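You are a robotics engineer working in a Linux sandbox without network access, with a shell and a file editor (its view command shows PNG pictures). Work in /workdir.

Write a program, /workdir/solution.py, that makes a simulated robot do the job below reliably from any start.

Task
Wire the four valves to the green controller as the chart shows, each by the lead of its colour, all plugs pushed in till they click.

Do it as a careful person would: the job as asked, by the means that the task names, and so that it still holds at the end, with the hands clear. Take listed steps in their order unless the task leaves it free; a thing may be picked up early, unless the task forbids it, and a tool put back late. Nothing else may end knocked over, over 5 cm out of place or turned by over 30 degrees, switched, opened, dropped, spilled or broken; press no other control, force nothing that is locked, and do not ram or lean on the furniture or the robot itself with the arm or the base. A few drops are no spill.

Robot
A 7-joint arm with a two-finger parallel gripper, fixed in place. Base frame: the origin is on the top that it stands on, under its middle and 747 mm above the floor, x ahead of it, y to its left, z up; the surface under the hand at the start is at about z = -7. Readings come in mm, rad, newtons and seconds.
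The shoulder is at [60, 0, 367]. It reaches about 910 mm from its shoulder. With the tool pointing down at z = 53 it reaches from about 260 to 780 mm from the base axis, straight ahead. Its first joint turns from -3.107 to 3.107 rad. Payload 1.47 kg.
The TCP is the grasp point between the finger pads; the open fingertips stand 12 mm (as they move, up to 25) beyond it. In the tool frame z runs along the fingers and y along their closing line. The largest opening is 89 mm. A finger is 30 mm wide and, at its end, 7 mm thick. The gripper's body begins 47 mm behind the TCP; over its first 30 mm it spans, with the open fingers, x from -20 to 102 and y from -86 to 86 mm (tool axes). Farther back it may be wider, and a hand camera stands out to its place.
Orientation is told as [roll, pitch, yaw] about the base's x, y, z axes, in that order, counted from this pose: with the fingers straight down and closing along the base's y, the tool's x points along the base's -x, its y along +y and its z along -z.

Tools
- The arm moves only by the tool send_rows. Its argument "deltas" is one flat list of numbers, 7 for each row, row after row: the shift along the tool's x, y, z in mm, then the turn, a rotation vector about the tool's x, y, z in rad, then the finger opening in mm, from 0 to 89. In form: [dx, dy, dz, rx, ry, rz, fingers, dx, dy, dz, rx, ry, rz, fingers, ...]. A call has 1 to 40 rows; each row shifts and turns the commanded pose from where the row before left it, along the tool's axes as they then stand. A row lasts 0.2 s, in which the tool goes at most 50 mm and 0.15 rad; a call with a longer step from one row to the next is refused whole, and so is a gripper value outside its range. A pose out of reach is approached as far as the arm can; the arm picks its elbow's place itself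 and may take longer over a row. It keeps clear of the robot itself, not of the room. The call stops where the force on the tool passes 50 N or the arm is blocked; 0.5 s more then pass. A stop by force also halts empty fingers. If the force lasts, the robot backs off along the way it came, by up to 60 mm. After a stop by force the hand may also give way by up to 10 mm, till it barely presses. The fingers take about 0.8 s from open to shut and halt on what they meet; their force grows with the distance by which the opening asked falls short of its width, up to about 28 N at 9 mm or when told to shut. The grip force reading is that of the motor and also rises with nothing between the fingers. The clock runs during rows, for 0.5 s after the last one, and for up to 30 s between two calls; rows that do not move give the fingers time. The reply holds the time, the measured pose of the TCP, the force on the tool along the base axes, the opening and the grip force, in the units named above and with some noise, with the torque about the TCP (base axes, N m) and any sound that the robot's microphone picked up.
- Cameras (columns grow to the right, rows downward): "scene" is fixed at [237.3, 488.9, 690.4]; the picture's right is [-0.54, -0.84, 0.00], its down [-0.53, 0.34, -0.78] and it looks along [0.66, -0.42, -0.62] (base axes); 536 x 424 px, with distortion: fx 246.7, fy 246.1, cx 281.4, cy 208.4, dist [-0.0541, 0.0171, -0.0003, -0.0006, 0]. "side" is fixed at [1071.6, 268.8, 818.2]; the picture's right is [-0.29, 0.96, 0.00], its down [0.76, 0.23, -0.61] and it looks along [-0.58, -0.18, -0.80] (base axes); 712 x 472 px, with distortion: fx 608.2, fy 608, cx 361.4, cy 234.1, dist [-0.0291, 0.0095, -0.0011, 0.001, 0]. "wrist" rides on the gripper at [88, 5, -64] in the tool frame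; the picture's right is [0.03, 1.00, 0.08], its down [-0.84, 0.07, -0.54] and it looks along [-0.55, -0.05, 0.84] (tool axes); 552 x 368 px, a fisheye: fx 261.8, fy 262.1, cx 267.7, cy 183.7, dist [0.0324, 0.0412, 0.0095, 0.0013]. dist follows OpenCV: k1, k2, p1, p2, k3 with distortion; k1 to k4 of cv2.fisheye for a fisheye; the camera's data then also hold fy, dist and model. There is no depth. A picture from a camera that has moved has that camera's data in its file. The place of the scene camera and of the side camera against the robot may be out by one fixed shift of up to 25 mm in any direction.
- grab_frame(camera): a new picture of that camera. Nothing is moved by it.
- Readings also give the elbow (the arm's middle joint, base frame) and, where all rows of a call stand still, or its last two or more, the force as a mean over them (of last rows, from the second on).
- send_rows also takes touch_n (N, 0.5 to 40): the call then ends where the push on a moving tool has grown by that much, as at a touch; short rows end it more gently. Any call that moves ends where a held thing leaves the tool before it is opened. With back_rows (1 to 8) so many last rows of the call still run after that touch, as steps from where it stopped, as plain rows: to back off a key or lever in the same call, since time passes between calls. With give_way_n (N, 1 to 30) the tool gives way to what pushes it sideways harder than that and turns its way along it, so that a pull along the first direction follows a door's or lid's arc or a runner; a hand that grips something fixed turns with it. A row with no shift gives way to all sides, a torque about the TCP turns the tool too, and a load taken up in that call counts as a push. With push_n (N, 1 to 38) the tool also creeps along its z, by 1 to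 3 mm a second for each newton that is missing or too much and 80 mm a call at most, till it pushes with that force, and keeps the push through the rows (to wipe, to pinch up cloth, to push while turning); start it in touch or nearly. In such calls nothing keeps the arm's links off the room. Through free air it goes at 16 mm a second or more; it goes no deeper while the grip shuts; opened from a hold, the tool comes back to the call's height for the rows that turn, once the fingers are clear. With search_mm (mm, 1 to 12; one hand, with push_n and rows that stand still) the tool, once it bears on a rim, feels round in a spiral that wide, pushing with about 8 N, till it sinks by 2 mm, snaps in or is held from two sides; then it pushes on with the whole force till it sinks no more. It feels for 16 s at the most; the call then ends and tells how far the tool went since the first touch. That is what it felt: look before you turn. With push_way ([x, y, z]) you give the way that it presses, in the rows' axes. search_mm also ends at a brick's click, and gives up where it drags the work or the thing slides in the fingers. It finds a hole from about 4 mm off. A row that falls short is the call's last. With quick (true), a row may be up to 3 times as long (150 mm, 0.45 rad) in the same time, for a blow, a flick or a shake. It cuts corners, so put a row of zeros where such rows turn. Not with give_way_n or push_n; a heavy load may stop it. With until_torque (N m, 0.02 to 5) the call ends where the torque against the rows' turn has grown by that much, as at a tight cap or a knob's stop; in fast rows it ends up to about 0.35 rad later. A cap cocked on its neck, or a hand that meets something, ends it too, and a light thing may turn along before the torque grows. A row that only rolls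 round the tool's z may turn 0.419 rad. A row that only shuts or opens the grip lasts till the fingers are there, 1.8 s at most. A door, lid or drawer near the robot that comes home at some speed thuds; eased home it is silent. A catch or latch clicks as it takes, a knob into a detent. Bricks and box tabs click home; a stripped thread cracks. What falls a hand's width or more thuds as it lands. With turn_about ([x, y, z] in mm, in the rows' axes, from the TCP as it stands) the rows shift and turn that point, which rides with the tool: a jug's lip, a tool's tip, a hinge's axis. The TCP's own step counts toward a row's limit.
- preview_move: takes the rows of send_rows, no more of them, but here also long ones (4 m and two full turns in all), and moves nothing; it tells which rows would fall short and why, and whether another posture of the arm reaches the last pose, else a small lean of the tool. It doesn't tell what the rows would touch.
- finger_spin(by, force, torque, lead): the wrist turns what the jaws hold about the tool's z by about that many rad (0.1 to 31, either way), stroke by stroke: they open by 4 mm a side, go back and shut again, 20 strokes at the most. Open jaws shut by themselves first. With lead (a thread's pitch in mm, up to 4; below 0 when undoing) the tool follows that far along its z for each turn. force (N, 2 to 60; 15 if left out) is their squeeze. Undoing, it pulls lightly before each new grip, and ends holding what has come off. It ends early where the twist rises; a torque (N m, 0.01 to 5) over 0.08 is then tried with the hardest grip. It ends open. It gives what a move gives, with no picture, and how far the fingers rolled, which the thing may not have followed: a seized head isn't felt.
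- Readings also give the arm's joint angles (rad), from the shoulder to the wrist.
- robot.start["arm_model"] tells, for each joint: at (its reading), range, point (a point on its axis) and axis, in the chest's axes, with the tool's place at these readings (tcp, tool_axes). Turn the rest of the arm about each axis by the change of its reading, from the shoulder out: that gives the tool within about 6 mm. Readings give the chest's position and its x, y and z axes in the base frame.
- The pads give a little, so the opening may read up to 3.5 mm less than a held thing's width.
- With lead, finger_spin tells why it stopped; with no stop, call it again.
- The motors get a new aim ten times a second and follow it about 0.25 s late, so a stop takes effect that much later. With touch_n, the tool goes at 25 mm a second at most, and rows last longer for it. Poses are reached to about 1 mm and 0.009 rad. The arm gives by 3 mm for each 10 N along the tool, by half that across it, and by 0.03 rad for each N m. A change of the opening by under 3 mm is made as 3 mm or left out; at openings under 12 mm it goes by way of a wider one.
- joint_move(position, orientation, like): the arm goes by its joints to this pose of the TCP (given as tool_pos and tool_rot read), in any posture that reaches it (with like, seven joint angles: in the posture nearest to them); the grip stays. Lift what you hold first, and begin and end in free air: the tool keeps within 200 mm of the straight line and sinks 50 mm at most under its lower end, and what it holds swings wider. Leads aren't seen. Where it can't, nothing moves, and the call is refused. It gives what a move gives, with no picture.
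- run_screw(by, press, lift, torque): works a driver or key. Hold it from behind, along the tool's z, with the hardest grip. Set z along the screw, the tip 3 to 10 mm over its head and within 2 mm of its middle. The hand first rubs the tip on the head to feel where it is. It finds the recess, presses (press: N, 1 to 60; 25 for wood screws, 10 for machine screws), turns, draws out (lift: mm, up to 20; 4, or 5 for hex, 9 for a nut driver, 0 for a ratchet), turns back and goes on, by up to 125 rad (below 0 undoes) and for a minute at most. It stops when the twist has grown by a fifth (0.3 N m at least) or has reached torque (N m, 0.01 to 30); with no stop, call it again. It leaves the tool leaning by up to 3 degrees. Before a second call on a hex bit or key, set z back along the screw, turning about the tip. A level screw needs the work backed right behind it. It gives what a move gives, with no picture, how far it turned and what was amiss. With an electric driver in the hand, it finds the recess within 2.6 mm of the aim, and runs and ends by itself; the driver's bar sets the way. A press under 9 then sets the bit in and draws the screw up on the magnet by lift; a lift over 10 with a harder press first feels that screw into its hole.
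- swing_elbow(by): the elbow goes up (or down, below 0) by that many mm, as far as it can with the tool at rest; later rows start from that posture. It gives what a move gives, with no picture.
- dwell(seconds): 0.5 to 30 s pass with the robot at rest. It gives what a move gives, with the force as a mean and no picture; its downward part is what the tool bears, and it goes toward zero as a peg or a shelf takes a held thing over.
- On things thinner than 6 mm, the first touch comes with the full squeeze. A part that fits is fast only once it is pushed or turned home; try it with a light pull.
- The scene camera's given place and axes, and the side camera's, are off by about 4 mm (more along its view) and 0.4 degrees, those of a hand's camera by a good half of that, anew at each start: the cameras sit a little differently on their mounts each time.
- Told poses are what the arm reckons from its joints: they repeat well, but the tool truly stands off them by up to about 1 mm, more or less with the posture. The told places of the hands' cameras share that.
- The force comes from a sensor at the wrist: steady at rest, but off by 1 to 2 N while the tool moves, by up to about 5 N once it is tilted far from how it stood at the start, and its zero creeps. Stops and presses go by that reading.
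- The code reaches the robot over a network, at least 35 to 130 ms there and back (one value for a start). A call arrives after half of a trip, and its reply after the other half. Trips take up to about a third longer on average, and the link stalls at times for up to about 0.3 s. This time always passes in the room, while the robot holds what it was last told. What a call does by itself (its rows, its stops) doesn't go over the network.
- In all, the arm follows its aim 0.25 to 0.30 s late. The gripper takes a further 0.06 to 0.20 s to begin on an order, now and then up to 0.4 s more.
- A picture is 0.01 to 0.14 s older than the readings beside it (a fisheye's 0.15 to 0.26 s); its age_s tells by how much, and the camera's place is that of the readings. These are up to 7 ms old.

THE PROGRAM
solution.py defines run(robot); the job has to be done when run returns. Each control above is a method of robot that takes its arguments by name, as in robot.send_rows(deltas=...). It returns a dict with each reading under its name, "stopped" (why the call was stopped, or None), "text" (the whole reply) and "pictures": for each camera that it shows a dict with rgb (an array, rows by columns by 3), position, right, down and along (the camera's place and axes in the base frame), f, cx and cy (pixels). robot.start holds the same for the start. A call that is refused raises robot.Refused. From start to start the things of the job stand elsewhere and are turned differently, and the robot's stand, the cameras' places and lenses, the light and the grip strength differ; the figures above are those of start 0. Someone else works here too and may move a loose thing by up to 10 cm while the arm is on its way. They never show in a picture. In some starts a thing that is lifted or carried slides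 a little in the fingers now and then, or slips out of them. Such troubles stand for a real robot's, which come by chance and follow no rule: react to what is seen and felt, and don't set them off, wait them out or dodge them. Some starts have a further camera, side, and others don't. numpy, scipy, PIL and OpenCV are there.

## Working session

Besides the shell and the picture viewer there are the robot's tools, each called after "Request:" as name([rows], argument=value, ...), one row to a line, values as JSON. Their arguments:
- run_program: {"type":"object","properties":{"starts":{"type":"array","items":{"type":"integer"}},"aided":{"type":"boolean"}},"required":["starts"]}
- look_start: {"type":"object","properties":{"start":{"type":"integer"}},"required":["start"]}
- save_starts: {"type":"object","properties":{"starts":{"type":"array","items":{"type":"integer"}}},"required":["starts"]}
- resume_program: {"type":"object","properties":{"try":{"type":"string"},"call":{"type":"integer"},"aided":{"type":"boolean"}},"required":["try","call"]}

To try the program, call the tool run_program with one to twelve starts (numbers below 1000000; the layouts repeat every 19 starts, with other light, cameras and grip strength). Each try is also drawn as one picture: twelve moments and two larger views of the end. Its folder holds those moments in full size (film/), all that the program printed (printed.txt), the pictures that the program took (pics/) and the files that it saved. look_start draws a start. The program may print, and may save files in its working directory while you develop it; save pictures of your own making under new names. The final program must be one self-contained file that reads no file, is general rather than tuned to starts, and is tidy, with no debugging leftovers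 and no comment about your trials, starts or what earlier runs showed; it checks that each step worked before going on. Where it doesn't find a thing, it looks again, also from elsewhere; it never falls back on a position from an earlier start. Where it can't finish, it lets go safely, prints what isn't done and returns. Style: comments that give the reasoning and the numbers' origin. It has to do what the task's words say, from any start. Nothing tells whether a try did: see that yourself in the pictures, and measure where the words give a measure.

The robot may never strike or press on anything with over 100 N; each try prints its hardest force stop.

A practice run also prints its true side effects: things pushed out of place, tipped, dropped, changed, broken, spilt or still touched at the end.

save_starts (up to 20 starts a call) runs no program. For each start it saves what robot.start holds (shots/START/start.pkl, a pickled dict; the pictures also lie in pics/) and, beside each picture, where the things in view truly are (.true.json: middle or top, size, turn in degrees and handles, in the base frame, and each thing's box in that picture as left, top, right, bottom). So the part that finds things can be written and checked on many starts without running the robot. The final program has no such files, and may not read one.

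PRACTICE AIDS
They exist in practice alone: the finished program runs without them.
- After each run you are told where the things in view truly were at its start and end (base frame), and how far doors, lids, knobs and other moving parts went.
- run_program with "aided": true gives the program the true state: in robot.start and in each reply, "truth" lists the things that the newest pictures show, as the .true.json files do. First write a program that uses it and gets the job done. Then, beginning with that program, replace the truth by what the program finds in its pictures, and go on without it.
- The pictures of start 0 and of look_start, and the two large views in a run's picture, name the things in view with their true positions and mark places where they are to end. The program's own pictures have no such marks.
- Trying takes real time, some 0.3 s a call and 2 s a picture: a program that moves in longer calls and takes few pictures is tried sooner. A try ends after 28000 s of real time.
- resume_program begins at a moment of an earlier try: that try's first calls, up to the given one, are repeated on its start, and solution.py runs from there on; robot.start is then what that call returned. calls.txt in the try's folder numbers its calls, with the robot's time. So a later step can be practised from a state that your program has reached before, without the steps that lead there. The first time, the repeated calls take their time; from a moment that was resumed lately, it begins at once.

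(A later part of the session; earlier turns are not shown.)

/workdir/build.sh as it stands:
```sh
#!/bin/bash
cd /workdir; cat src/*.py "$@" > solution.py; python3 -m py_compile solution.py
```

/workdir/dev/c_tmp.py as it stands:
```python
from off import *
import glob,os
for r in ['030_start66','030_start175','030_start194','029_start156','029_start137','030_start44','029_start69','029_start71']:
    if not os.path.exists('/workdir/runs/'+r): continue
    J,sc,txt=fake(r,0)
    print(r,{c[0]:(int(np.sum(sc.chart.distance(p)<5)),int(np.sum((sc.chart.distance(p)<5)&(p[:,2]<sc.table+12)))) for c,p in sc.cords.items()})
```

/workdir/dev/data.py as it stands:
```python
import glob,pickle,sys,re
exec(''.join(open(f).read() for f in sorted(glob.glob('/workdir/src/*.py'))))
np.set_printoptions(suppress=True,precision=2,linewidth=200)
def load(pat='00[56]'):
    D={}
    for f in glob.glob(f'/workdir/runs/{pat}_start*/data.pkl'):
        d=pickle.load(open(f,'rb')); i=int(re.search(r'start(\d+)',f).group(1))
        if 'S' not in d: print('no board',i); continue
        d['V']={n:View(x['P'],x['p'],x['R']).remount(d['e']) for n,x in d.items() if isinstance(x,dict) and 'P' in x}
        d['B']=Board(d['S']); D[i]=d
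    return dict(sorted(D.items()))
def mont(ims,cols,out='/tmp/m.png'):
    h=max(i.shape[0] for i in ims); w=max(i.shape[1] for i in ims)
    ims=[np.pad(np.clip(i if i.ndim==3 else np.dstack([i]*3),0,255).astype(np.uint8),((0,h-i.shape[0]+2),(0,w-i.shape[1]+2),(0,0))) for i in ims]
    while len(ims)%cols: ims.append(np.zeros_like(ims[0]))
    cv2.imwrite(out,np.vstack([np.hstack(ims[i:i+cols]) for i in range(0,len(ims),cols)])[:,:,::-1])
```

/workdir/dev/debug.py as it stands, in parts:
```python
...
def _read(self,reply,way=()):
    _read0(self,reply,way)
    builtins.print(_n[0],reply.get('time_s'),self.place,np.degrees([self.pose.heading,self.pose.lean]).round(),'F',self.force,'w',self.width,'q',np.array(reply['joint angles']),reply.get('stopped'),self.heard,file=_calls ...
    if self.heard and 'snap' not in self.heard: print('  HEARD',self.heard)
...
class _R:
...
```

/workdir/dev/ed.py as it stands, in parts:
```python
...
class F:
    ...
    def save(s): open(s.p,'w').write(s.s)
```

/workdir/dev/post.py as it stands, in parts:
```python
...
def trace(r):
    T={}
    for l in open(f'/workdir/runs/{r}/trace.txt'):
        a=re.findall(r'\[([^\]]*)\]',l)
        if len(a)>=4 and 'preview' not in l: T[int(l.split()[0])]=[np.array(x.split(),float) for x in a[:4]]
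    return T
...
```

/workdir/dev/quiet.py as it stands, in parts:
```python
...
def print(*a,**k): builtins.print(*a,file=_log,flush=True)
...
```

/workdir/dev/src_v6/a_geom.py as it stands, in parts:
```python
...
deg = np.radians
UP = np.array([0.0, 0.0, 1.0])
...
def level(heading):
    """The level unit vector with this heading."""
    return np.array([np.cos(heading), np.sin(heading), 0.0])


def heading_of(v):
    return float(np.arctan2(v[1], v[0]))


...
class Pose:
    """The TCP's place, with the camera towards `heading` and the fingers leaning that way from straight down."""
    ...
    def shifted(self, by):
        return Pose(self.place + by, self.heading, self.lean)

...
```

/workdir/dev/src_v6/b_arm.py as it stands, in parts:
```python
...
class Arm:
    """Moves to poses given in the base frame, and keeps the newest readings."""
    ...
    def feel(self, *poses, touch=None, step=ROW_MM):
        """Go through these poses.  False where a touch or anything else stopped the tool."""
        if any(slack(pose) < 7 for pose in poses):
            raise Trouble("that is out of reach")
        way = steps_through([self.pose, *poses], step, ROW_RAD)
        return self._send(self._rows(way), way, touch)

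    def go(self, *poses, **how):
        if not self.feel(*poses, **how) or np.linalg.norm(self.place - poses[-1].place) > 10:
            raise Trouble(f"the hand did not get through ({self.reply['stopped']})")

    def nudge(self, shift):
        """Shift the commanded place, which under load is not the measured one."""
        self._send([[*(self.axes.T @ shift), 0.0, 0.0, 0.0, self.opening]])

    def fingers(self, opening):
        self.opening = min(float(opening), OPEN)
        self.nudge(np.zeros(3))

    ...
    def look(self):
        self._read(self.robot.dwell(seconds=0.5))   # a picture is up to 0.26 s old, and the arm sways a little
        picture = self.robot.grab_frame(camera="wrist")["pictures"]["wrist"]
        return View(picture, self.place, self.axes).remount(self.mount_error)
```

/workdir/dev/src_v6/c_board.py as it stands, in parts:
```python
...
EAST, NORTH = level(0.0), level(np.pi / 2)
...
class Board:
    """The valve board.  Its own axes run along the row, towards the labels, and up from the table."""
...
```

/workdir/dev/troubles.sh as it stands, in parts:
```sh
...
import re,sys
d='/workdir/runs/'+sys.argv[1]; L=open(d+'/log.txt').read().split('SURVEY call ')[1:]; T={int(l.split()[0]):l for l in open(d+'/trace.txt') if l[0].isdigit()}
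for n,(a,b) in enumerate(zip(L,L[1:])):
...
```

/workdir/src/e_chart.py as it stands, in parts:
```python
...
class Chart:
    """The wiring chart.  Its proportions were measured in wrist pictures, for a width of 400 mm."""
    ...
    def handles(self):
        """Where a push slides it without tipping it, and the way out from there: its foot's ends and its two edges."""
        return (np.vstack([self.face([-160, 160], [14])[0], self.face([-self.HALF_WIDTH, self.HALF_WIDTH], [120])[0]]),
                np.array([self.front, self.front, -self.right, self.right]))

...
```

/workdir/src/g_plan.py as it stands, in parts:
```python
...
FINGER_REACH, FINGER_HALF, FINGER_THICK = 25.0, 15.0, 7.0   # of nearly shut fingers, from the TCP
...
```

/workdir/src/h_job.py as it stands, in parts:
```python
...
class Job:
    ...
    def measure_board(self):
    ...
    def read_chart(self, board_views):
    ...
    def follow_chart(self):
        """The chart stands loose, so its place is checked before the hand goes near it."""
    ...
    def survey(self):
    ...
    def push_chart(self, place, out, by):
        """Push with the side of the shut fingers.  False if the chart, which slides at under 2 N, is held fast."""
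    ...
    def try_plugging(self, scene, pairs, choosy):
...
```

```bash
cd /workdir/dev && for r in 029_start137 029_start156 026_start99 026_start118; do echo == $r; grep -E 'SURVEY|free:|plug in|laid|Looking|Not done|All eight' ../runs/$r/log.txt | sed 's/: the force on the tool.*//; s/SURVEY call/S/; s/ t [0-9.]*//' | cut -c1-70 | tr '\n' ';' | sed 's/  */ /g' | cut -c1-2600; echo; done; python3 plot.py 3 030_start175:7,8,10 030_start194:8,9,10
```

```text
== 029_start137
S 28 [];plug in yellow 3 [749. -34. 1.] [744. -35. -7.] [13. 57.] 27 1;S 89 [3];laid out [261. -82. 0.];S 125 [3];plug in yellow 0 [262. -83. 0.] [268. -83. -7.] [180. 57.] 27 -1;free: caught True call 183;S 205 [0, 3];plug in red 5 [ 847. -107. 1.] [ 840. -107. -7.] [-5. 57.] 27 -1;S 262 [0, 3, 5];laid out [426. -55. 0.];S 297 [0, 3, 5];plug in red 1 [429. -48. 0.] [435. -49. -7.] [174. 57.] 22 -1;S 353 [0, 1, 3, 5];plug in green 2 [256. -19. 0.] [262. -20. -7.] [178. 57.] 27 -1;S 410 [0, 1, 2, 3, 5];laid out [703. -65. 0.];S 445 [0, 1, 2, 3, 5];plug in green 6 [706. -63. 0.] [700. -63. -7.] [ 3. 57.] 27 1;Looking again: the hand did not get through (None).;S 484 [0, 1, 2, 3, 5];plug in green 6 [707. -64. 0.] [701. -65. -7.] [ 7. 57.] 27 1;S 543 [0, 1, 2, 3, 5, 6];plug in blue 4 [334. -86. 0.] [343. -85. -7.] [186. 50.] 27 -1;S 600 [0, 1, 2, 3, 4, 5, 6];free: chart [-75. 56. 0.] 118;free: push 70 True;free: chart [ 30. -39. 0.] 108;free: push 57 True;free: chart [ 15. -35. 0.] 101;free: push 31 True;free: chart [28. 11. 0.] 102;laid out [ 772. -152. 0.];S 667 [0, 1, 2, 3, 4, 5, 6];free: chart [-26. 56. 0.] 107;free: push 70 True;free: chart [ 22. -44. 0.] 97;laid out [ 614. -104. 0.];S 713 [0, 1, 2, 3, 4, 5, 6];free: chart [-148. 29. 0.] 124;free: push 70 False;laid out [ 557. -107. 0.];S 758 [0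, 1, 2, 3, 4, 5, 6];free: chart [-40. -19. 0.] 129;free: push 70 False;laid out [422. -49. 0.];S 803 [0, 1, 2, 3, 4, 5, 6];free: chart [-10. -0. 0.] 130;free: push 70 False;free: chart [ 18. -13. 0.] 125;laid out [624. -41. 0.];S 848 [0, 1, 2, 3, 4, 5, 6];free: push 70 False;free: chart [ 15. -13. 0.] 122;plug in blue 7 [624. -36. 0.] [615. -37. -7.] [ 6. 50.] 27 -1;free: push 70 False;All eight plugs have clicked and are seen in their sockets.;Not done: the chart stands 143 mm from its place.;

== 029_start156
S 28 [];plug in yellow 3 [750. -34. 0.] [744. -35. -7.] [13. 57.] 27 1;S 86 [3];laid out [262. -82. -0.];S 121 [3];plug in yellow 0 [262. -82. 0.] [268. -82. -7.] [183. 57.] 27 -1;S 176 [0, 3];plug in red 5 [ 849. -107. 0.] [ 843. -106. -7.] [-7. 57.] 27 1;S 236 [0, 3, 5];laid out [421. -55. 0.];S 271 [0, 3, 5];laid out [263. -62. 0.];S 306 [0, 3, 5];plug in red 1 [264. -60. 0.] [270. -61. -7.] [176. 57.] 27 -1;S 361 [0, 1, 3, 5];plug in green 6 [497. -93. 1.] [492. -92. -5.] [-8. 51.] 27 1;Looking again: the hand did not get through (None).;S 400 [0, 1, 3, 5];plug in green 6 [500. -93. 7.] [494. -94. 0.] [11. 45.] 27 1;S 464 [0, 1, 3, 5, 6];laid out [456. -44. 0.];S 502 [0, 1, 3, 5, 6];laid out [567. -64. 0.];S 537 [0, 1, 3, 5, 6];plug in green 2 [ 565. -100. 2.] [ 576. -101. -3.] [177. 31.] 27;S 592 [0, 1, 2, 3, 5, 6];plug in blue 4 [ 321. -113. 0.] [ 327. -111. -7.] [199. 57.] 27 ;S 659 [0, 1, 2, 3, 4, 5, 6];free: chart [-83. 50. 0.] 118;free: push 70 True;free: chart [ 31. -39. 0.] 108;free: push 53 True;free: chart [ 14. -31. 0.] 102;free: push 39 True;free: chart [32. 12. 0.] 103;laid out [ 764. -141. 0.];S 727 [0, 1, 2, 3, 4, 5, 6];free: chart [-18. 43. 0.] 113;free: push 70 True;free: chart [ 30. -41. 0.] 103;laid out [ 498. -101. 0.];S 773 [0, 1, 2, 3, 4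, 5, 6];free: chart [-134. 30. 0.] 110;Looking again: the hand did not get through (stopped in row 10: the ar;S 780 [0, 1, 2, 3, 4, 5, 6];Looking again: the hand did not get through (stopped in row 10: the ar;S 787 [0, 1, 2, 3, 4, 5, 6];Looking again: the hand did not get through (stopped in row 10: the ar;S 794 [0, 1, 2, 3, 4, 5, 6];Looking again: the hand did not get through (stopped in row 10: the ar;S 801 [0, 1, 2, 3, 4, 5, 6];Looking again: the hand did not get through (stopped in row 10: the ar;S 808 [0, 1, 2, 3, 4, 5, 6];Looking again: the hand did not get through (stopped in row 10: the ar;S 815 [0, 1, 2, 3, 4, 5, 6];Looking again: the hand did not get through (stopped in row 10: the ar;S 822 [0, 1, 2, 3, 4, 5, 6];Looking again: the hand did not get through (stopped in row 10: the ar;S 829 [0, 1, 2, 3, 4, 5, 6];Looking again: the hand did not get through (stopped in row 10: the ar;S 836 [0, 1, 2, 3, 4, 5, 6];Looking again: the hand did not get through (stopped in row 10: the ar;S 843 [0, 1, 2, 3, 4, 5, 6];Looking again: the hand did not get through (stopped in row 10: the ar;S 850 [0, 1, 2, 3, 4, 5, 6];Looking again: the hand did not get through (stopped in row 10: the ar;S 857 [0, 1, 2, 3, 4, 5, 6];Looking again: the hand did not get through (stopped in row 10: the ar;S 864 [0, 1, 2, 3, 

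== 026_start99
S 28 [];plug in yellow 3 [750. -33. 1.] [744. -35. -7.] [14. 57.] 27 1;S 85 [3];laid out [262. -82. 0.];S 121 [3];plug in yellow 0 [263. -81. 0.] [269. -81. -7.] [178. 57.] 27 -1;S 177 [0, 3];plug in red 5 [ 848. -106. 0.] [ 843. -106. -7.] [-6. 57.] 27 1;S 234 [0, 3, 5];laid out [263. -62. 0.];S 270 [0, 3, 5];plug in red 1 [263. -52. 1.] [268. -54. -6.] [161. 53.] 27 -1;S 340 [0, 1, 3, 5];plug in green 6 [ 622. -120. 0.] [ 614. -112. -7.] [-44. 43.] 27;S 399 [0, 1, 3, 5, 6];laid out [471. -25. 0.];S 434 [0, 1, 3, 5, 6];laid out [623. -60. 0.];S 469 [0, 1, 3, 5, 6];laid out [703. -64. 0.];S 504 [0, 1, 3, 5, 6];laid out [743. -66. 0.];S 539 [0, 1, 3, 5, 6];laid out [264. -42. 0.];S 574 [0, 1, 3, 5, 6];plug in green 2 [269. -40. 0.] [275. -40. -7.] [179. 57.] 27 -1;S 632 [0, 1, 2, 3, 5, 6];plug in blue 4 [335. -86. 0.] [341. -85. -7.] [187. 57.] 27 -1;S 690 [0, 1, 2, 3, 4, 5, 6];free: chart [-72. 54. 0.] 117;Looking again: no lead can be taken as it lies.;S 709 [0, 1, 2, 3, 4, 5, 6];free: chart [-0. 0. 0.] 117;Looking again: no lead can be taken as it lies.;S 728 [0, 1, 2, 3, 4, 5, 6];free: chart [-0. -0. 0.] 117;Looking again: no lead can be taken as it lies.;S 747 [0, 1, 2, 3, 4, 5, 6];free: chart [-0. 0. 0.] 117;Looking again: no lead can be taken as it lies.;S 766 [0, 1, 2, 3, 4, 5, 6];free: chart [-0. -0. 0.] 117;Looking again: no lead can be taken as it lies.;S 785 [0, 1, 2, 3, 4, 5, 6];free: chart [-0. -0. 0.] 117;Looking again: no lead can be taken as it lies.;S 804 [0, 1, 2, 3, 4, 5, 6];free: chart [0. 0. 0.] 117;Looking again: no lead can be taken as it lies.;S 823 [0, 1, 2, 3, 4, 5, 6];free: chart [-0. -0. 0.] 117;Looking again: no lead can be taken as it lies.;S 842 [0, 1, 2, 3, 4, 5, 6];free: chart [-0. 0. 0.] 117;Looking again: no lead can be taken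 as it lies.;S 861 [0, 1, 2, 3, 4, 5, 6];free: chart [-0. -0. 0.] 117;Looking again: no lead can be taken as it lies.;S 880 [0, 1, 2, 3, 4, 5, 6];free: chart [0. 0. 0.] 117;Looking again: no lead can be taken as it lies.;S 899 [0, 1, 2, 3, 4, 5, 6];free: chart [ 0. -0. 0.] 117;Looking again: no lead can be taken as it lies.;S 918 [0, 1, 2, 3, 4, 5, 6];free: chart [-0. -0. 0.] 117;Looking again: no lead can be taken as it lies.;S 937 [0, 1, 2, 3, 4, 5, 6];free: chart [0. 0. 0.] 117;Looking again: no lead can be taken as it lies.;S 956 [0, 1, 2, 3, 4, 5, 6];free: chart [-1. -0. 0.] 117;Looking again: no lead can be taken as it lies.;S 975 [0, 1, 2, 3, 4, 5, 6];free: chart [0. 0. 0.] 117;Looking again: no lead can be taken as it lies.;S 994 [0, 1, 2, 3, 4, 5, 6];free: chart [-0. 0. 0.] 117;Looking agai

== 026_start118
S 28 [];plug in yellow 3 [750. -32. 0.] [744. -34. -7.] [14. 57.] 27 1;S 89 [3];laid out [262. -82. 0.];S 125 [3];plug in yellow 0 [263. -81. 0.] [269. -81. -7.] [182. 57.] 27 -1;S 180 [0, 3];plug in red 5 [ 848. -105. 0.] [ 842. -105. -7.] [-5. 57.] 27 1;S 240 [0, 3, 5];Looking again: the hand did not get through (stopped in row 6;S 275 [0, 3, 5];laid out [398. -29. 0.];S 311 [0, 3, 5];plug in red 1 [410. -29. 1.] [418. -29. -7.] [181. 57.] 27 -1;S 424 [0, 1, 3, 5];plug in blue 4 [335. -85. 0.] [341. -85. -7.] [186. 57.] 27 -1;S 481 [0, 1, 3, 4, 5];free: chart [-74. 53. 0.] 117;laid out [461. -55. 0.];S 516 [0, 1, 3, 4, 5];free: chart [-3. -1. 0.] 118;laid out [195. 24. 0.];S 579 [0, 1, 3, 4, 5];free: chart [0. 0. 0.] 118;Looking again: the hand did not get through (stopped in row 2;S 613 [0, 1, 3, 4, 5];free: chart [0. 0. 0.] 118;laid out [675. -34. 0.];S 662 [0, 1, 3, 4, 5];free: chart [-0. -0. 0.] 118;laid out [576. -22. 0.];S 725 [0, 1, 3, 4, 5];free: chart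 [-0. 0. 0.] 118;laid out [379. -21. 0.];S 774 [0, 1, 3, 4, 5];free: chart [-0. 0. 0.] 118;Looking again: no lead can be taken as it lies.;S 793 [0, 1, 3, 4, 5];free: chart [ 0. -1. 0.] 118;Looking again: no lead can be taken as it lies.;S 812 [0, 1, 3, 4, 5];free: chart [-1. 2. 0.] 118;Looking again: no lead can be taken as it lies.;S 837 [0, 1, 3, 4, 5];free: chart [ 1. -1. 0.] 118;laid out [342. -25. 0.];S 872 [0, 1, 3, 4, 5];free: chart [ 0. -0. 0.] 118;laid out [419. -38. 0.];S 907 [0, 1, 3, 4, 5];free: chart [1. 1. 0.] 117;laid out [652. -62. 0.];S 942 [0, 1, 3, 4, 5];free: chart [-1. -1. 0.] 118;laid out [707. -38. 0.];S 977 [0, 1, 3, 4, 5];free: chart [-0. -0. 0.] 118;Looking again: no lead can be taken as it lies.;S 1024 [0, 1, 3, 4, 5];free: chart [0. 0. 0.] 118;Looking again: no lead can be taken as it lies.;S 1071 [0, 1, 3, 4, 5];free: chart [ 0. -0. 0.] 118;Looking again: no lead can be taken as it lies.;S 1118 [0, 1, 3, 4, 5];free: chart [-0. -0. 0.] 118;Looking again: no lead can be taken as it lies.;S 1151 [0, 1, 3, 4, 5];free: chart [0. 0. 0.] 118;Looking again: no lead can be taken as it lies.;S 1184 [0, 1, 3, 4, 5];free: chart [0. 0. 0.] 118;Looking again: no lead can be taken as it lies.;S 1217 [0, 1, 3, 4, 5];free: chart [ 0. -0. 0.] 118;Looking again: no lead can be taken as it lies.;S 1250 [0, 1, 3, 4, 5];free: chart [-0. -0. 0.] 118;Looking again: no lead can be taken as it lies.;S 1297 [0, 1, 3, 4, 5];free: chart [0. 0. 0.] 118;Looking again: no lead can be taken as it lies.;S 1344 [0, 1, 3, 4, 5];free: chart [ 0. -0. 0.] 118;Looking again: no lead can be taken as it lies.
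```

View /tmp/m.png

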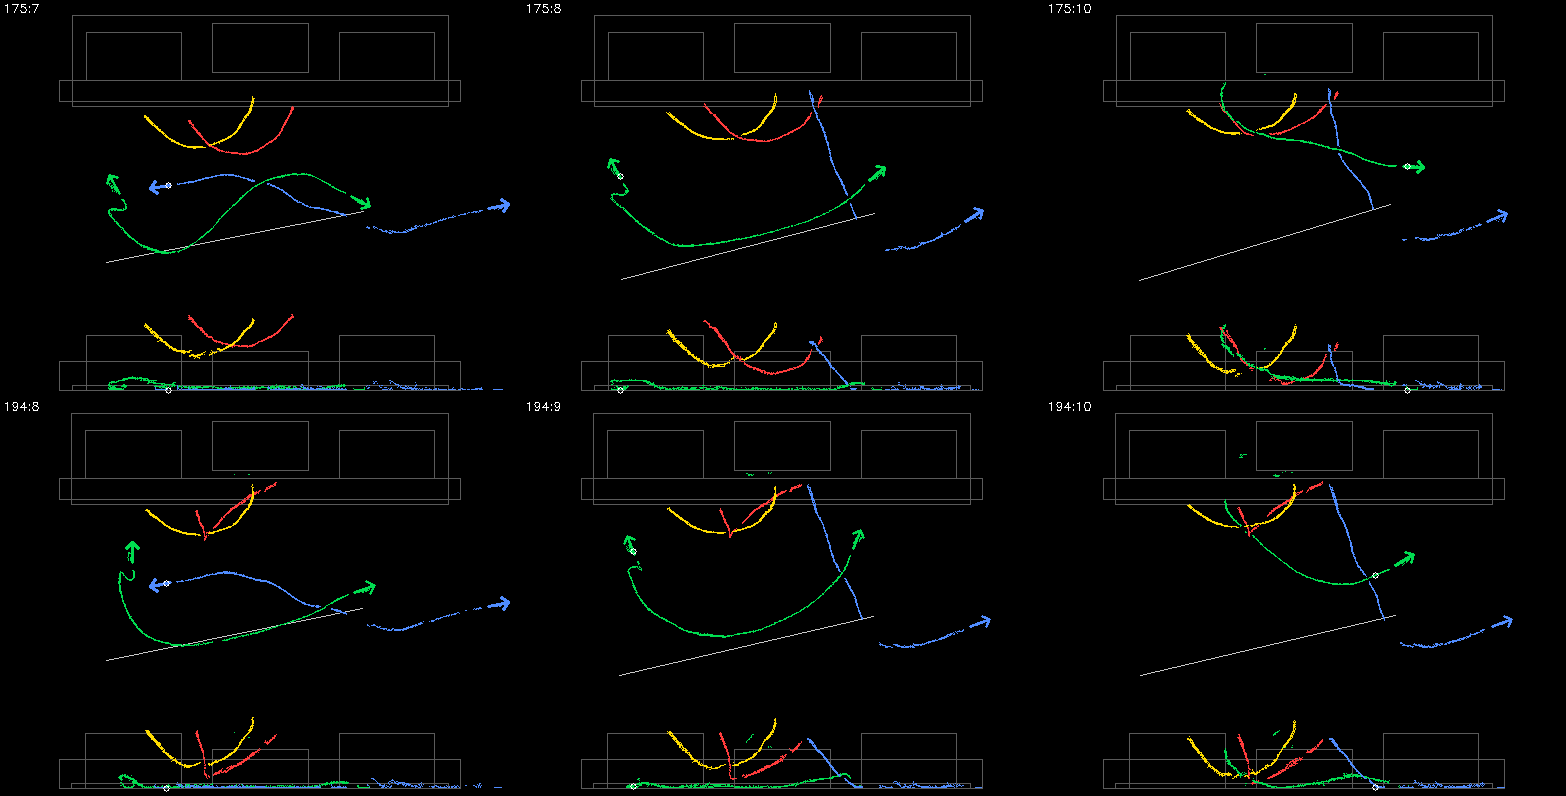

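```bash
cd /workdir && cat dev/tr.sh; python3 - <<'E'
import re,numpy as np
def show(run,a,b):
    out=[]
    for l in open(f'runs/{run}/trace.txt'):
        m=re.match(r'(\d+) ([\d.]+) \[([^\]]*)\] \[([^\]]*)\] F \[([^\]]*)\]',l)
        if m and a<=int(m[1])<=b:
            p=np.array(m[3].split(),float);F=np.array(m[5].split(),float)
            if p[2]<45: out.append(f'{m[1]}:({p[0]:.0f},{p[1]:.0f}) {np.hypot(F[0],F[1]):.1f}/{F[2]:.1f}')
    print(run,' '.join(out))
show('030_start175',478,515); show('029_start137',713,735); show('029_start137',848,880)
E
ls runs/029_start137 | grep -v '^v' | head -20; ls dev
```

```text
#!/bin/bash
# tr.sh RUN FROM TO
awk -v a=$2 -v b=$3 '$1>=a && $1<=b' /workdir/runs/$1/trace.txt | sed -e 's/  */ /g' -e 's/\[ /[/g' -e 's/ None//' -e 's/the force on the tool changed by as much as was asked.*/TOUCH/' | cut -c1-190
030_start175 486:(568,-82) 1.1/-0.1 487:(569,-85) 1.1/-0.4 488:(570,-88) 0.8/-0.1 489:(571,-90) 0.7/-0.1 490:(572,-94) 0.9/-0.3 491:(573,-96) 0.9/-0.2 492:(574,-99) 1.2/0.7 493:(575,-102) 1.6/0.8 494:(576,-105) 1.2/1.1 495:(576,-108) 1.5/1.4 496:(578,-111) 1.4/1.3 497:(578,-114) 1.4/0.9 498:(579,-116) 1.3/1.0 499:(580,-119) 1.6/1.1 500:(581,-122) 1.6/1.3 501:(582,-124) 1.5/1.1 502:(583,-128) 1.5/1.2 503:(584,-131) 1.5/1.3 504:(585,-133) 1.4/1.2 505:(585,-136) 1.9/1.0 506:(587,-139) 1.8/1.3 507:(587,-142) 2.0/1.6 508:(589,-145) 2.0/1.5 509:(590,-147) 2.3/2.6 510:(590,-151) 2.7/2.7 511:(592,-154) 2.9/2.8 512:(593,-156) 4.2/3.9
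029_start137 720:(418,-25) 0.5/0.7 721:(429,-41) 0.7/0.6
029_start137 855:(385,-56) 0.7/0.0 856:(412,-94) 0.6/0.0
calls.txt
film
film.png
job.pkl
log.txt
pics
printed.txt
solution.py
trace.txt
across.py
across2.py
base.py
before.py
c_tmp.py
collect1.py
collect2.py
crop.py
data.py
debug.py
e1.py
ed.py
elbow.py
evalplug.py
evalplug2.py
free80.py
gate.py
ins.sh
layfit.py
lays.pkl
lays.py
mont.py
off.py
old_arm.py
picks.py
plan_all.py
plot.py
post.py
push2.py
pushes.py
quiet.py
seated.py
seated2.py
src_v3
src_v4
src_v5
src_v6
sum.sh
t1.py
t2.py
t3.py
t_blue.py
t_drop.py
t_free.py
t_pre.py
t_probe.py
t_unhook.py
touch.py
tr.sh
troubles.sh
why.py
why2.py
x.py
```

```bash
cd /workdir && rm dev/c_tmp.py && cp -r src dev/src_v9 && cat dev/quiet.py && cat > dev/t_anchor.py <<'E'

def _do(self):
    self.wiring = self.read_chart(self.measure_board())
    self.chart_at_first = self.chart
    scene=self.survey()
    pairs=self.pairs(scene,'blue')
    self.try_plugging(scene,[p for p in pairs if p[1]==4],False)
    scene=self.survey()
    global SNAG
    _nu=Arm.nudge
    def nud(s,sh):
        _nu(s,sh); print('N',s.place.round(),s.force.round(1))
    Arm.nudge=nud
    SNAG=9
    for k in range(2):
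        places,ways=self.chart.handles()
        i=int(np.argmax(places[:2,0]))
        self.push_chart(places[i]-35*EAST-7*NORTH,ways[i],40)
        self.chart_at_first=None
        self.follow_chart(); self.chart_at_first=self.chart
        self.survey()
Job.do=_do
E
./build.sh dev/quiet.py dev/debug.py dev/t_anchor.py
```

```text
import builtins, pickle
_log=open('log.txt','w') if __import__('os').getcwd()!='/workdir' else __import__('sys').stdout
def print(*a,**k): builtins.print(*a,file=_log,flush=True)
np.set_printoptions(suppress=True,precision=2,linewidth=200)
```

Request:
run_program(starts=[4,23], aided=true)

```text
start 4: the program ran to its end; ended at 395 s after 249 calls; force stops 0; side effects: none; picture: runs/031_start4/film.png
truly, at the start (base frame, mm): red lead middle [577.0, -72.0, -5.0]; red plug middle [852.0, -107.0, 0.0], turned -93.0 degrees; red plug middle [302.0, -46.0, 0.0], turned 14.0 degrees; blue lead middle [601.0, -129.0, -3.0]; blue plug middle [872.0, -146.0, 0.0], turned -83.0 degrees; blue plug middle [330.0, -87.0, 0.0], turned 98.0 degrees; yellow lead middle [482.0, -28.0, -5.0]; yellow plug middle [754.0, -32.0, 0.0], turned -75.0 degrees; yellow plug middle [215.0, 38.0, 0.0], turned -110.0 degrees; green lead middle [400.0, -16.0, -3.0]; green plug middle [624.0, -115.0, 0.0], turned 131.0 degrees; green plug middle [173.0, 23.0, 1.0], turned 133.0 degrees; wiring chart middle [461.0, -275.0, 126.0], turned -171.0 degrees
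truly, at the end (base frame, mm): red lead middle [563.0, -48.0, -5.0]; red plug middle [832.0, -104.0, 0.0], turned 77.0 degrees; red plug middle [290.0, -47.0, 0.0], turned 96.0 degrees; blue lead middle [612.0, -86.0, 29.0]; blue plug middle [805.0, -175.0, 0.0], turned -71.0 degrees; blue plug middle [520.0, 124.0, 63.0], turned 74.0 degrees; yellow lead middle [483.0, -16.0, -5.0]; yellow plug middle [757.0, -32.0, 0.0], turned 97.0 degrees; yellow plug middle [214.0, 38.0, 0.0], turned -113.0 degrees; green lead middle [401.0, -6.0, -3.0]; green plug middle [626.0, -85.0, 1.0], turned -165.0 degrees; green plug middle [173.0, 23.0, 1.0], turned 138.0 degrees; wiring chart middle [454.0, -331.0, 126.0], turned -163.0 degrees

start 23: the program ran to its end; ended at 381 s after 236 calls; force stops 0; side effects: none; picture: runs/031_start23/film.png
truly, at the start (base frame, mm): red lead middle [577.0, -72.0, -5.0]; red plug middle [852.0, -107.0, 0.0], turned -93.0 degrees; red plug middle [302.0, -46.0, 0.0], turned 14.0 degrees; blue lead middle [601.0, -129.0, -3.0]; blue plug middle [872.0, -146.0, 0.0], turned -83.0 degrees; blue plug middle [330.0, -87.0, 0.0], turned 98.0 degrees; yellow lead middle [482.0, -28.0, -5.0]; yellow plug middle [754.0, -32.0, 0.0], turned -75.0 degrees; yellow plug middle [215.0, 38.0, 0.0], turned -110.0 degrees; green lead middle [400.0, -16.0, -3.0]; green plug middle [624.0, -115.0, 0.0], turned 131.0 degrees; green plug middle [173.0, 23.0, 1.0], turned 133.0 degrees; wiring chart middle [461.0, -275.0, 126.0], turned -171.0 degrees
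truly, at the end (base frame, mm): red lead middle [563.0, -48.0, -5.0]; red plug middle [832.0, -104.0, 0.0], turned 77.0 degrees; red plug middle [290.0, -47.0, 0.0], turned 96.0 degrees; blue lead middle [611.0, -86.0, 29.0]; blue plug middle [802.0, -176.0, 0.0], turned -71.0 degrees; blue plug middle [521.0, 124.0, 63.0], turned 72.0 degrees; yellow lead middle [483.0, -16.0, -5.0]; yellow plug middle [757.0, -32.0, 0.0], turned 97.0 degrees; yellow plug middle [214.0, 38.0, 0.0], turned -113.0 degrees; green lead middle [401.0, -6.0, -3.0]; green plug middle [626.0, -85.0, 0.0], turned -163.0 degrees; green plug middle [173.0, 23.0, 1.0], turned 139.0 degrees; wiring chart middle [453.0, -333.0, 126.0], turned -164.0 degrees
```

```bash
cd /workdir && for s in 4 23; do grep -E '^N |free:' runs/031_start$s/log.txt | sed 's/  */ /g; s/\[ /[/g; s/\. / /g' | awk '/^N/{print $3,$5,$6,$7; next}{print}' | tr '\n' ';' | cut -c1-1900; echo; done; cd dev; python3 plot.py 3 031_start4:1,2,3 031_start23:1,2,3
```

```text
free: caught True call 93;free: chart [-71 54 0.] 117;free: push 70 True F;free: chart [33 -37 0.] 107;free: push 52 True F;free: chart [19 -33 0.] 99;-147 [0.4 -0.7 -0.4];-150 [0.5 -0.7 -0.4];-153 [0.4 -0.6 -0.3];-156 [0.4 -0.6 -0.4];-159 [0.4 -0.5 -0.4];-162 [0.4 -0.5 -0.3];-165 [0.2 1.1 1.4];-167 [-0.2 2 2.8];-170 [-1 2.9 3.5];-173 [-0.6 3 3.4];-175 [-0.8 3.2 3.2];-178 [-0.8 2.6 3.1];-181 [-0.9 3 2.7];-184 [-1.2 2.9 1.8];-187 [-1.2 3.2 1.8];-188 [-0.4 4.8 1.8];-190 [-0.9 6.1 2.8];-192 [-1 7.3 3.6];-194 [-1.2 8.8 4.4];-196 [-1 10.7 5.7];-198 [-1.8 12.2 7.2];-136 [0.4 -0.5 -0.4];

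free: caught True call 94;free: chart [-70 56 0.] 117;free: push 70 True F;free: chart [32 -39 0.] 107;free: push 51 True F;free: chart [19 -33 0.] 99;-151 [-0.8 -0.2 0;-154 [-0.6 -0.1 0.3];-157 [-0.6 -0.2 0;-160 [-0.6 -0.1 0;-163 [-0.6 -0.4 -0;-166 [-1.3 1.2 2.2];-168 [-1.1 1.8 3.7];-170 [-1.6 2.6 3.6];-174 [-2 3.1 4.9];-177 [-2.1 3.6 4.9];-181 [-1.5 2.5 3.8];-182 [-2 3.6 3.7];-185 [-2.4 3.6 3.8];-188 [-2.4 3.4 2.5];-191 [-2.4 4.2 3.2];-192 [-1.7 5.8 3;-194 [-2 7 3.7];-196 [-1.9 8.4 4.7];-199 [-2.6 9.4 5.8];-200 [-2.3 10.4 6.6];-202 [-2.3 12.2 7.4];-138 [-0.5 -0.6 -0;
Traceback (most recent call last):
  File "/workdir/dev/plot.py", line 21, in <module>
    J,sc,txt=fake(r,int(n)); m=re.search(r'approach \[([^\]]*)\]',txt)
             ~~~~^^^^^^^^^^
  File "/workdir/dev/off.py", line 28, in fake
    ks,cl,txt=surveys(run)[n]; B,ch=job(run); ch=run>'021' and find_chart(view(run,ks[0]-1),B.origin[2]) or ch; J=Job.__new__(Job); J.board=B; J.chart=ch; J.wiring=WIR; J.clicked=cl; J.tried=defaultdict(list)
              ~~~~~~~~~~~~^^^
IndexError: list index out of range
```

View /tmp/m.png

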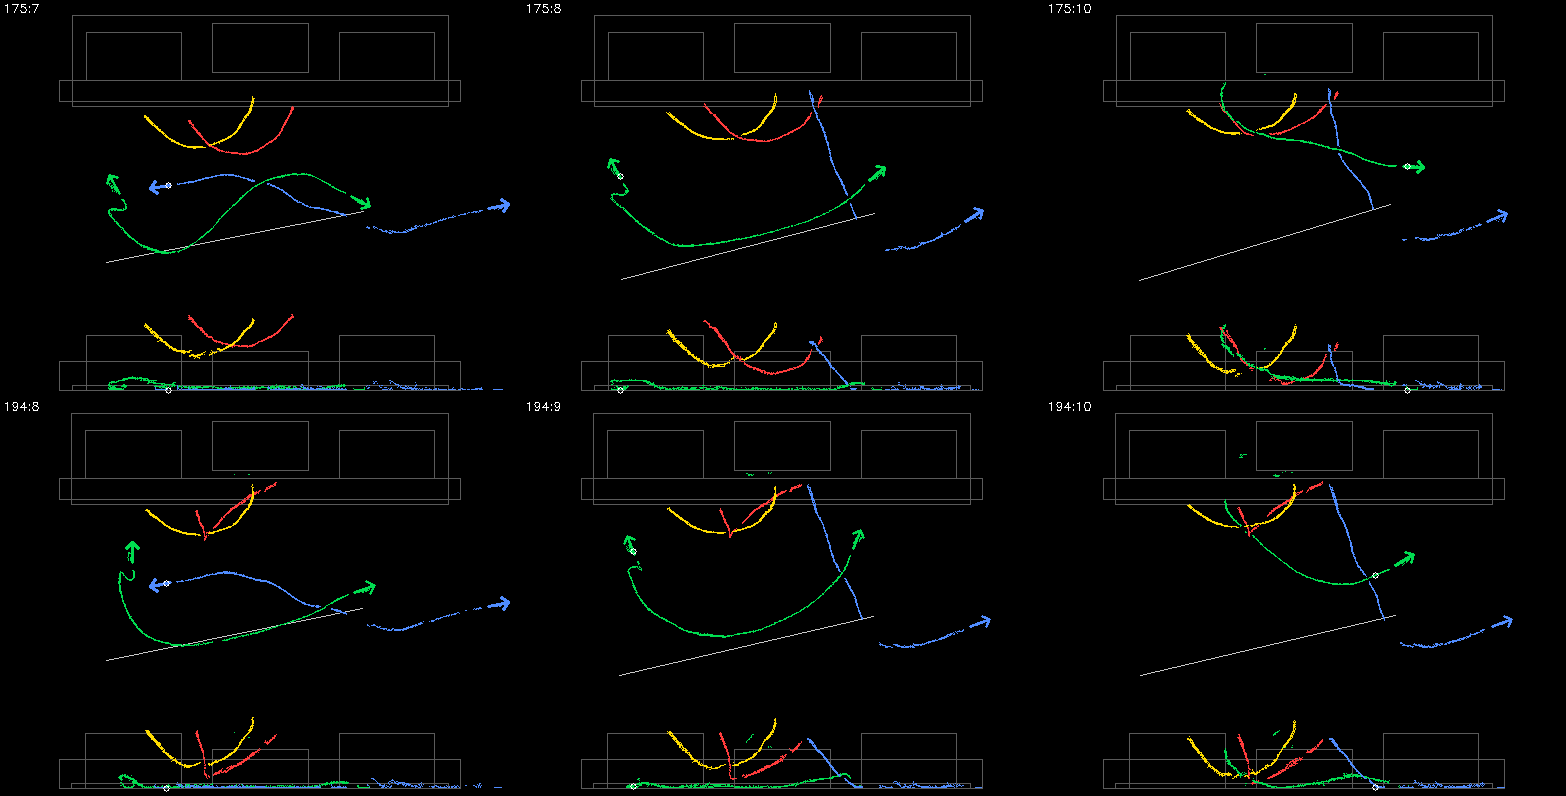

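```bash
cd /workdir && tail -8 runs/031_start4/log.txt | cut -c1-160; grep loose runs/031_start4/log.txt | sed "s/.*'b'/b/"; ls runs/031_start4/film; python3 - <<'E'
from PIL import Image
im=Image.open('/workdir/runs/031_start4/film.png'); print(im.size)
w,h=im.size
im.crop((0,int(h*.58),w,h)).save('/tmp/m.png')
E
```

```text
N [ 564. -190.   31.] [-0.9  6.1  2.8]
N [ 565. -192.   32.] [-1.   7.3  3.6]
N [ 566. -194.   33.] [-1.2  8.8  4.4]
N [ 567. -196.   33.] [-1.  10.7  5.7]
N [ 568. -198.   33.] [-1.8 12.2  7.2]
Stopping: the hand did not get through (None).
N [ 552. -136.  151.] [ 0.4 -0.5 -0.4]
Not done: these leads are not plugged in at both ends: red, yellow, green, blue.
b: [(335, -85, 1, -174), (869, -146, 1, 9)]}
b: [(804, -172, 0, 21)]}
00_0s.png
01_23s.png
02_40s.png
03_63s.png
04_88s.png
05_117s.png
06_146s.png
07_173s.png
08_221s.png
09_276s.png
10_325s.png
11_395s.png
(1280, 1000)
```

View /tmp/m.png

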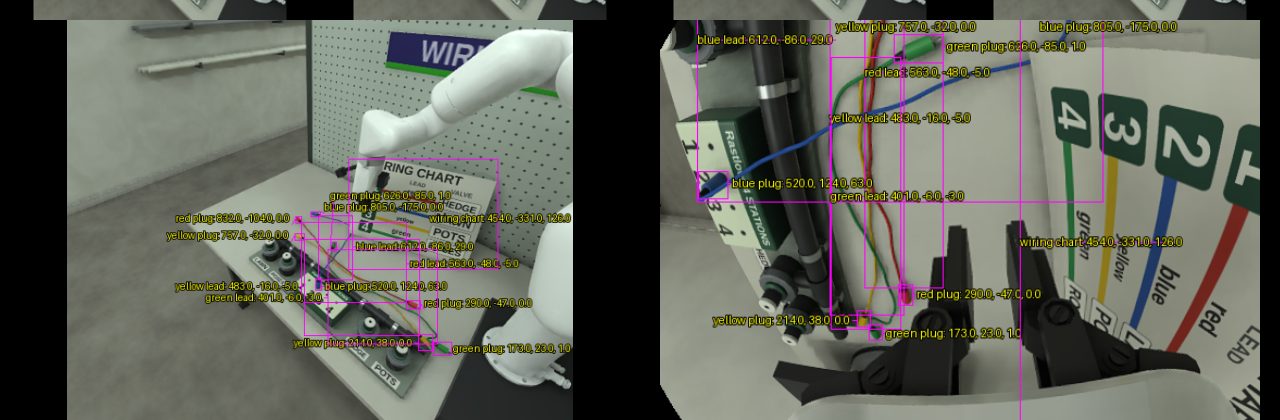

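```bash
cd /workdir && cat > dev/t_anchor.py <<'E'

def _do(self):
    self.wiring = self.read_chart(self.measure_board())
    self.chart_at_first = self.chart
    scene=self.survey()
    pairs=self.pairs(scene,'blue')
    self.try_plugging(scene,[p for p in pairs if p[1]==4],False)
    scene=self.survey()
    arm,ch=self.arm,self.chart
    cord=scene.cords['blue']; d=(cord-ch.foot)@ch.front; r=(cord-ch.foot)@ch.right
    m=(d>0)&(d<30)&(np.abs(r)<200*ch.scale)&(cord[:,2]<40)
    rr=np.median(r[m]); print('pinch',rr,m.sum())
    out=ch.front
    start=Pose(ch.foot+rr*ch.right+30*out+(FINGER_REACH+5)*UP,heading_of(out),0.)
    arm.opening=16.
    arm.go(start.shifted(120*UP+20*out)); arm.go(start,touch=5)
    rest=arm.force
    for k in range(45):
        arm.nudge(-2*out); F=arm.force-rest
        print('N',arm.place.round(),F.round(1))
        if k%6==0: arm.look()
        if np.hypot(*F[:2])>22: break
    for k in range(3):
        arm._read(arm.robot.dwell(seconds=3)); print('N',arm.place.round(),(arm.force-rest).round(1))
    arm.look()
    arm.feel(start); arm.feel(start.shifted(120*UP+20*out)); arm.look()
Job.do=_do
E
./build.sh dev/quiet.py dev/debug.py dev/t_anchor.py
```

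```text
(no output)
```

Request:
run_program(starts=[4], aided=true)

```text
start 4: the program ran to its end; ended at 555 s after 348 calls; force stops 0; side effects: none; picture: runs/032_start4/film.png
truly, at the start (base frame, mm): red lead middle [577.0, -72.0, -5.0]; red plug middle [852.0, -107.0, 0.0], turned -93.0 degrees; red plug middle [302.0, -46.0, 0.0], turned 14.0 degrees; blue lead middle [601.0, -129.0, -3.0]; blue plug middle [872.0, -146.0, 0.0], turned -83.0 degrees; blue plug middle [330.0, -87.0, 0.0], turned 98.0 degrees; yellow lead middle [482.0, -28.0, -5.0]; yellow plug middle [754.0, -32.0, 0.0], turned -75.0 degrees; yellow plug middle [215.0, 38.0, 0.0], turned -110.0 degrees; green lead middle [400.0, -16.0, -3.0]; green plug middle [624.0, -115.0, 0.0], turned 131.0 degrees; green plug middle [173.0, 23.0, 1.0], turned 133.0 degrees; wiring chart middle [461.0, -275.0, 126.0], turned -171.0 degrees
truly, at the end (base frame, mm): red lead middle [563.0, -47.0, -5.0]; red plug middle [831.0, -104.0, 0.0], turned 77.0 degrees; red plug middle [290.0, -47.0, 0.0], turned 97.0 degrees; blue lead middle [615.0, -88.0, 29.0]; blue plug middle [809.0, -176.0, 0.0], turned -68.0 degrees; blue plug middle [521.0, 124.0, 64.0], turned 77.0 degrees; yellow lead middle [483.0, -15.0, -5.0]; yellow plug middle [757.0, -32.0, 0.0], turned 96.0 degrees; yellow plug middle [214.0, 38.0, 0.0], turned -113.0 degrees; green lead middle [401.0, -5.0, -3.0]; green plug middle [626.0, -84.0, 1.0], turned -163.0 degrees; green plug middle [173.0, 23.0, 1.0], turned 139.0 degrees; wiring chart middle [448.0, -311.0, 126.0], turned -169.0 degrees
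```

```bash
cd /workdir && grep -E '^N |free:|pinch|Stop' runs/032_start4/log.txt | sed 's/  */ /g; s/\[ /[/g; s/\. / /g' | awk '/^N/{print $3,$5,$6,$7; next}{print}' | tr '\n' ';' | cut -c1-2200; cd dev; python3 off.py 3 0.8 032_start4:-6,-4,-3,-2,-1,0
```

```text
free: chart [-72 55 0.] 117;free: push 70 True F;free: chart [34 -37 0.] 107;free: push 53 True F;free: chart [19 -33 0.] 99;free: push 21 True E;free: push 21 True E;free: push 21 True E;free: push 21 True E;pinch -192.91902938524365 146;-128 [0 -0 -0.1];-130 [-0 -0.1 -0.2];-131 [0 -0.1 -0.2];-133 [-0 -0 -0.1];-135 [-0.1 -0.1 -0.1];-138 [-0.1 -0 -0.1];-139 [-0.1 -0.1 -0.1];-141 [-0 0.8 0.3];-144 [-0.2 0.8 0.2];-145 [-0 1.1 0.2];-147 [-0.5 0.8 0.3];-149 [-0.4 1.2 0.3];-152 [-0.2 1.6 0.1];-153 [-0.6 1.9 0.2];-154 [-0.8 2.3 -0.1];-157 [-1 2.7 0.2];-158 [-0.9 3 0.2];-160 [-0.8 3.7 0.4];-161 [-1.6 4.1 0.8];-162 [-1.5 4.8 1.1];-164 [-2.2 5.4 1.5];-165 [-2.2 5.9 1.7];-166 [-2.8 6.8 1.2];-167 [-3 8 1.5];-168 [-3.2 8.9 1.6];-169 [-4.2 10.2 2.3];-170 [-3.8 11.2 2.2];-170 [-4.5 12.2 2.6];-171 [-5 13.4 2.9];-173 [-5.3 15 3.4];-173 [-6 16.2 4.1];-174 [-6 17.4 4.3];-175 [-6.3 18.5 4.8];-176 [-7.4 19.9 5.8];-177 [-7.8 21 6.1];-177 [-7.8 21 6.1];-177 [-7.8 21 6;-177 [-7.7 20.9 6;
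```

View /tmp/m.png

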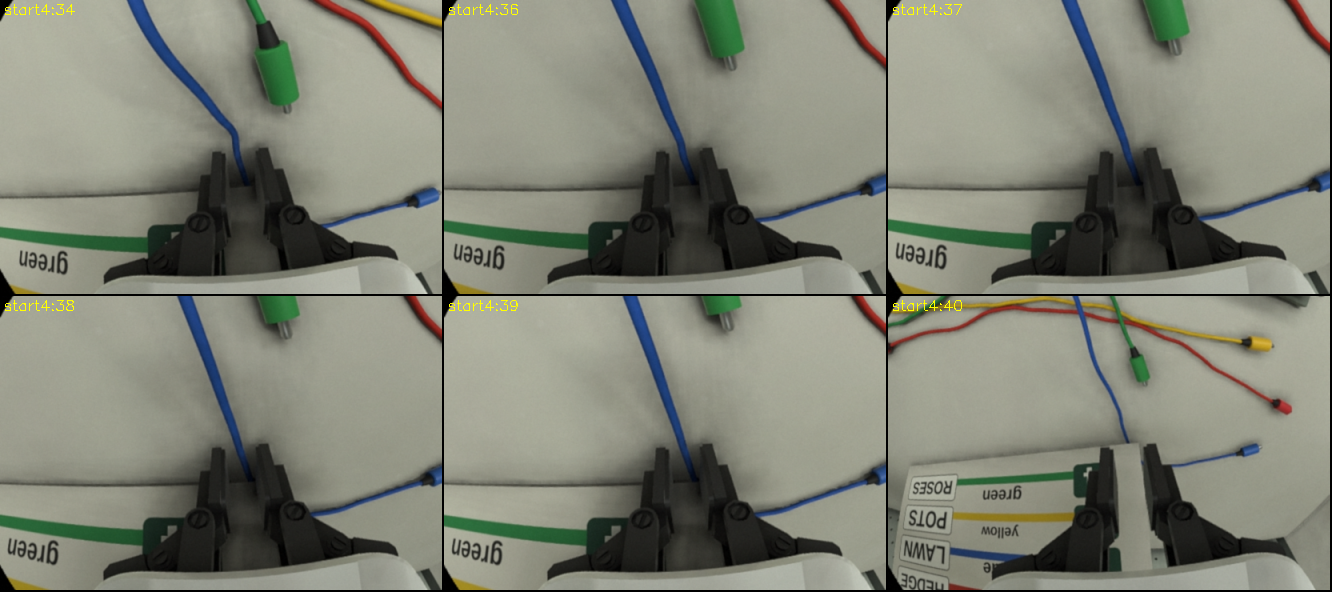

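```bash
cd /workdir; head -c 900 dev/t_unhook.py; echo; grep -n -E 'SURVEY|pinch|free: push' runs/032_start4/log.txt | head; grep -B3 pinch runs/032_start4/log.txt | cut -c1-100; grep -A3 'push 53' runs/032_start4/log.txt
```

```text
def run(robot):
    J=Job(_R(robot)); arm=J.arm; j=pickle.load(open('/workdir/runs/014_start31/job.pkl','rb'))
    B=J.board=Board(j['S']); arm.mount_error=j['e']; arm.opening=0.0
    p=arm.pose; arm.look()
    out=lambda o,u,lean=None: Pose(p.place+o*B.outward+u*UP,p.heading,p.lean if lean is None else deg(lean))
    for q in ([out(25,0),out(25,84)],[out(-200,114,0)],[out(25,84)],[out(25,0),out(0,0)]):
        arm.feel(*q,touch=SNAG); arm.look()

1:SURVEY call 28 t 39.7 []
29:SURVEY call 87 t 144.6 [4]
32:free: push 70 True F
35:free: push 53 True F
38:free: push 21 True E
40:free: push 21 True E
42:free: push 21 True E
44:free: push 21 True E
55:pinch -192.91902938524365 146
    [v31 call 285]
    [v32 call 288]
  loose {'r': [(294, -46, 0, -174), (826, -102, 1, -12)], 'y': [(218, 39, 0, 152), (753, -32, 0, 7)]
pinch -192.91902938524365 146
free: push 53 True F
    [v20 call 167]
free: chart [ 19. -33.   0.] 99
free: push 21 True E
```

```bash
cd /workdir && cat > dev/t_squeeze.py <<'E'

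def run(robot):
  try:
    J=Job(_R(robot)); arm=J.arm; j=pickle.load(open('/workdir/runs/032_start4/job.pkl','rb'))
    B=J.board=Board(j['S']); arm.mount_error=j['e']; J.wiring=j['wiring']; J.table_heights=[B.origin[2]]
    J.chart=Chart(0,0,0,1,0); J.chart.__dict__.update(j['chart']); J.chart_at_first=J.chart; J.clicked={4}
    scene=J.survey(); ch=J.chart
    cord=scene.cords['blue']; d=(cord-ch.foot)@ch.front; r=(cord-ch.foot)@ch.right
    m=(d>0)&(d<20)&(np.abs(r)<200*ch.scale)&(cord[:,2]<40)
    rr=np.median(r[m]); s=np.sign(rr); D=200*ch.scale-abs(rr)+10; print('pinch',rr,m.sum(),D,ch.scale)
    sk=deg(20); heading=heading_of(ch.front)+s*sk; x=level(heading); c=level(heading+s*np.pi/2)
    w=D/np.cos(sk)+8
    Q=ch.foot+(rr-10*s)*ch.right
    goal=Pose(Q+15*x+w/2*c+FINGER_REACH*UP,heading,0.)
    start=goal.shifted(12*ch.front)
    arm.opening=w
    arm.go(start.shifted(120*UP)); arm.go(start.shifted(20*UP),touch=5); arm.feel(start.shifted(-6*UP),touch=4,step=2); arm.nudge(2*UP)
    print('z',arm.place,goal.place)
    arm.look(); rest=arm.force
    for k in range(6):
        arm.nudge(-3*ch.front); print('N',arm.place.round(),(arm.force-rest).round(1),arm.width)
    arm.look()
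    while arm.opening>0:
        arm.fingers(max(arm.opening-4,0)); print('N',arm.opening,(arm.force-rest).round(1),arm.width,arm.reply['gripper_force'])
        arm.look()
    arm.fingers(30); arm.feel(start.shifted(5*UP)); arm.feel(start.shifted(60*UP-40*c)); arm.look()
  except Exception:
    import traceback; print(traceback.format_exc())
E
./build.sh dev/quiet.py dev/debug.py dev/t_squeeze.py
```

```text
(no output)
```

Request:
resume_program(try="032_start4", call=167, aided=true)

```text
start 4: the program ran to its end; ended at 627 s after 225 calls; force stops 0; side effects: none; picture: runs/033_start4/film.png
truly, at the start (base frame, mm): red lead middle [577.0, -72.0, -5.0]; red plug middle [852.0, -107.0, 0.0], turned -93.0 degrees; red plug middle [302.0, -46.0, 0.0], turned 14.0 degrees; blue lead middle [601.0, -129.0, -3.0]; blue plug middle [872.0, -146.0, 0.0], turned -83.0 degrees; blue plug middle [330.0, -87.0, 0.0], turned 98.0 degrees; yellow lead middle [482.0, -28.0, -5.0]; yellow plug middle [754.0, -32.0, 0.0], turned -75.0 degrees; yellow plug middle [215.0, 38.0, 0.0], turned -110.0 degrees; green lead middle [400.0, -16.0, -3.0]; green plug middle [624.0, -115.0, 0.0], turned 131.0 degrees; green plug middle [173.0, 23.0, 1.0], turned 133.0 degrees; wiring chart middle [461.0, -275.0, 126.0], turned -171.0 degrees
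truly, at the end (base frame, mm): red lead middle [563.0, -47.0, -5.0]; red plug middle [831.0, -104.0, 0.0], turned 77.0 degrees; red plug middle [290.0, -47.0, 0.0], turned 97.0 degrees; blue lead middle [610.0, -78.0, 29.0]; blue plug middle [804.0, -174.0, 0.0], turned -76.0 degrees; blue plug middle [520.0, 125.0, 63.0], turned 77.0 degrees; yellow lead middle [483.0, -15.0, -5.0]; yellow plug middle [757.0, -32.0, 0.0], turned 96.0 degrees; yellow plug middle [214.0, 38.0, 0.0], turned -113.0 degrees; green lead middle [401.0, -5.0, -3.0]; green plug middle [626.0, -84.0, 1.0], turned -163.0 degrees; green plug middle [173.0, 23.0, 1.0], turned 139.0 degrees; wiring chart middle [439.0, -300.0, 126.0], turned -169.0 degrees
```

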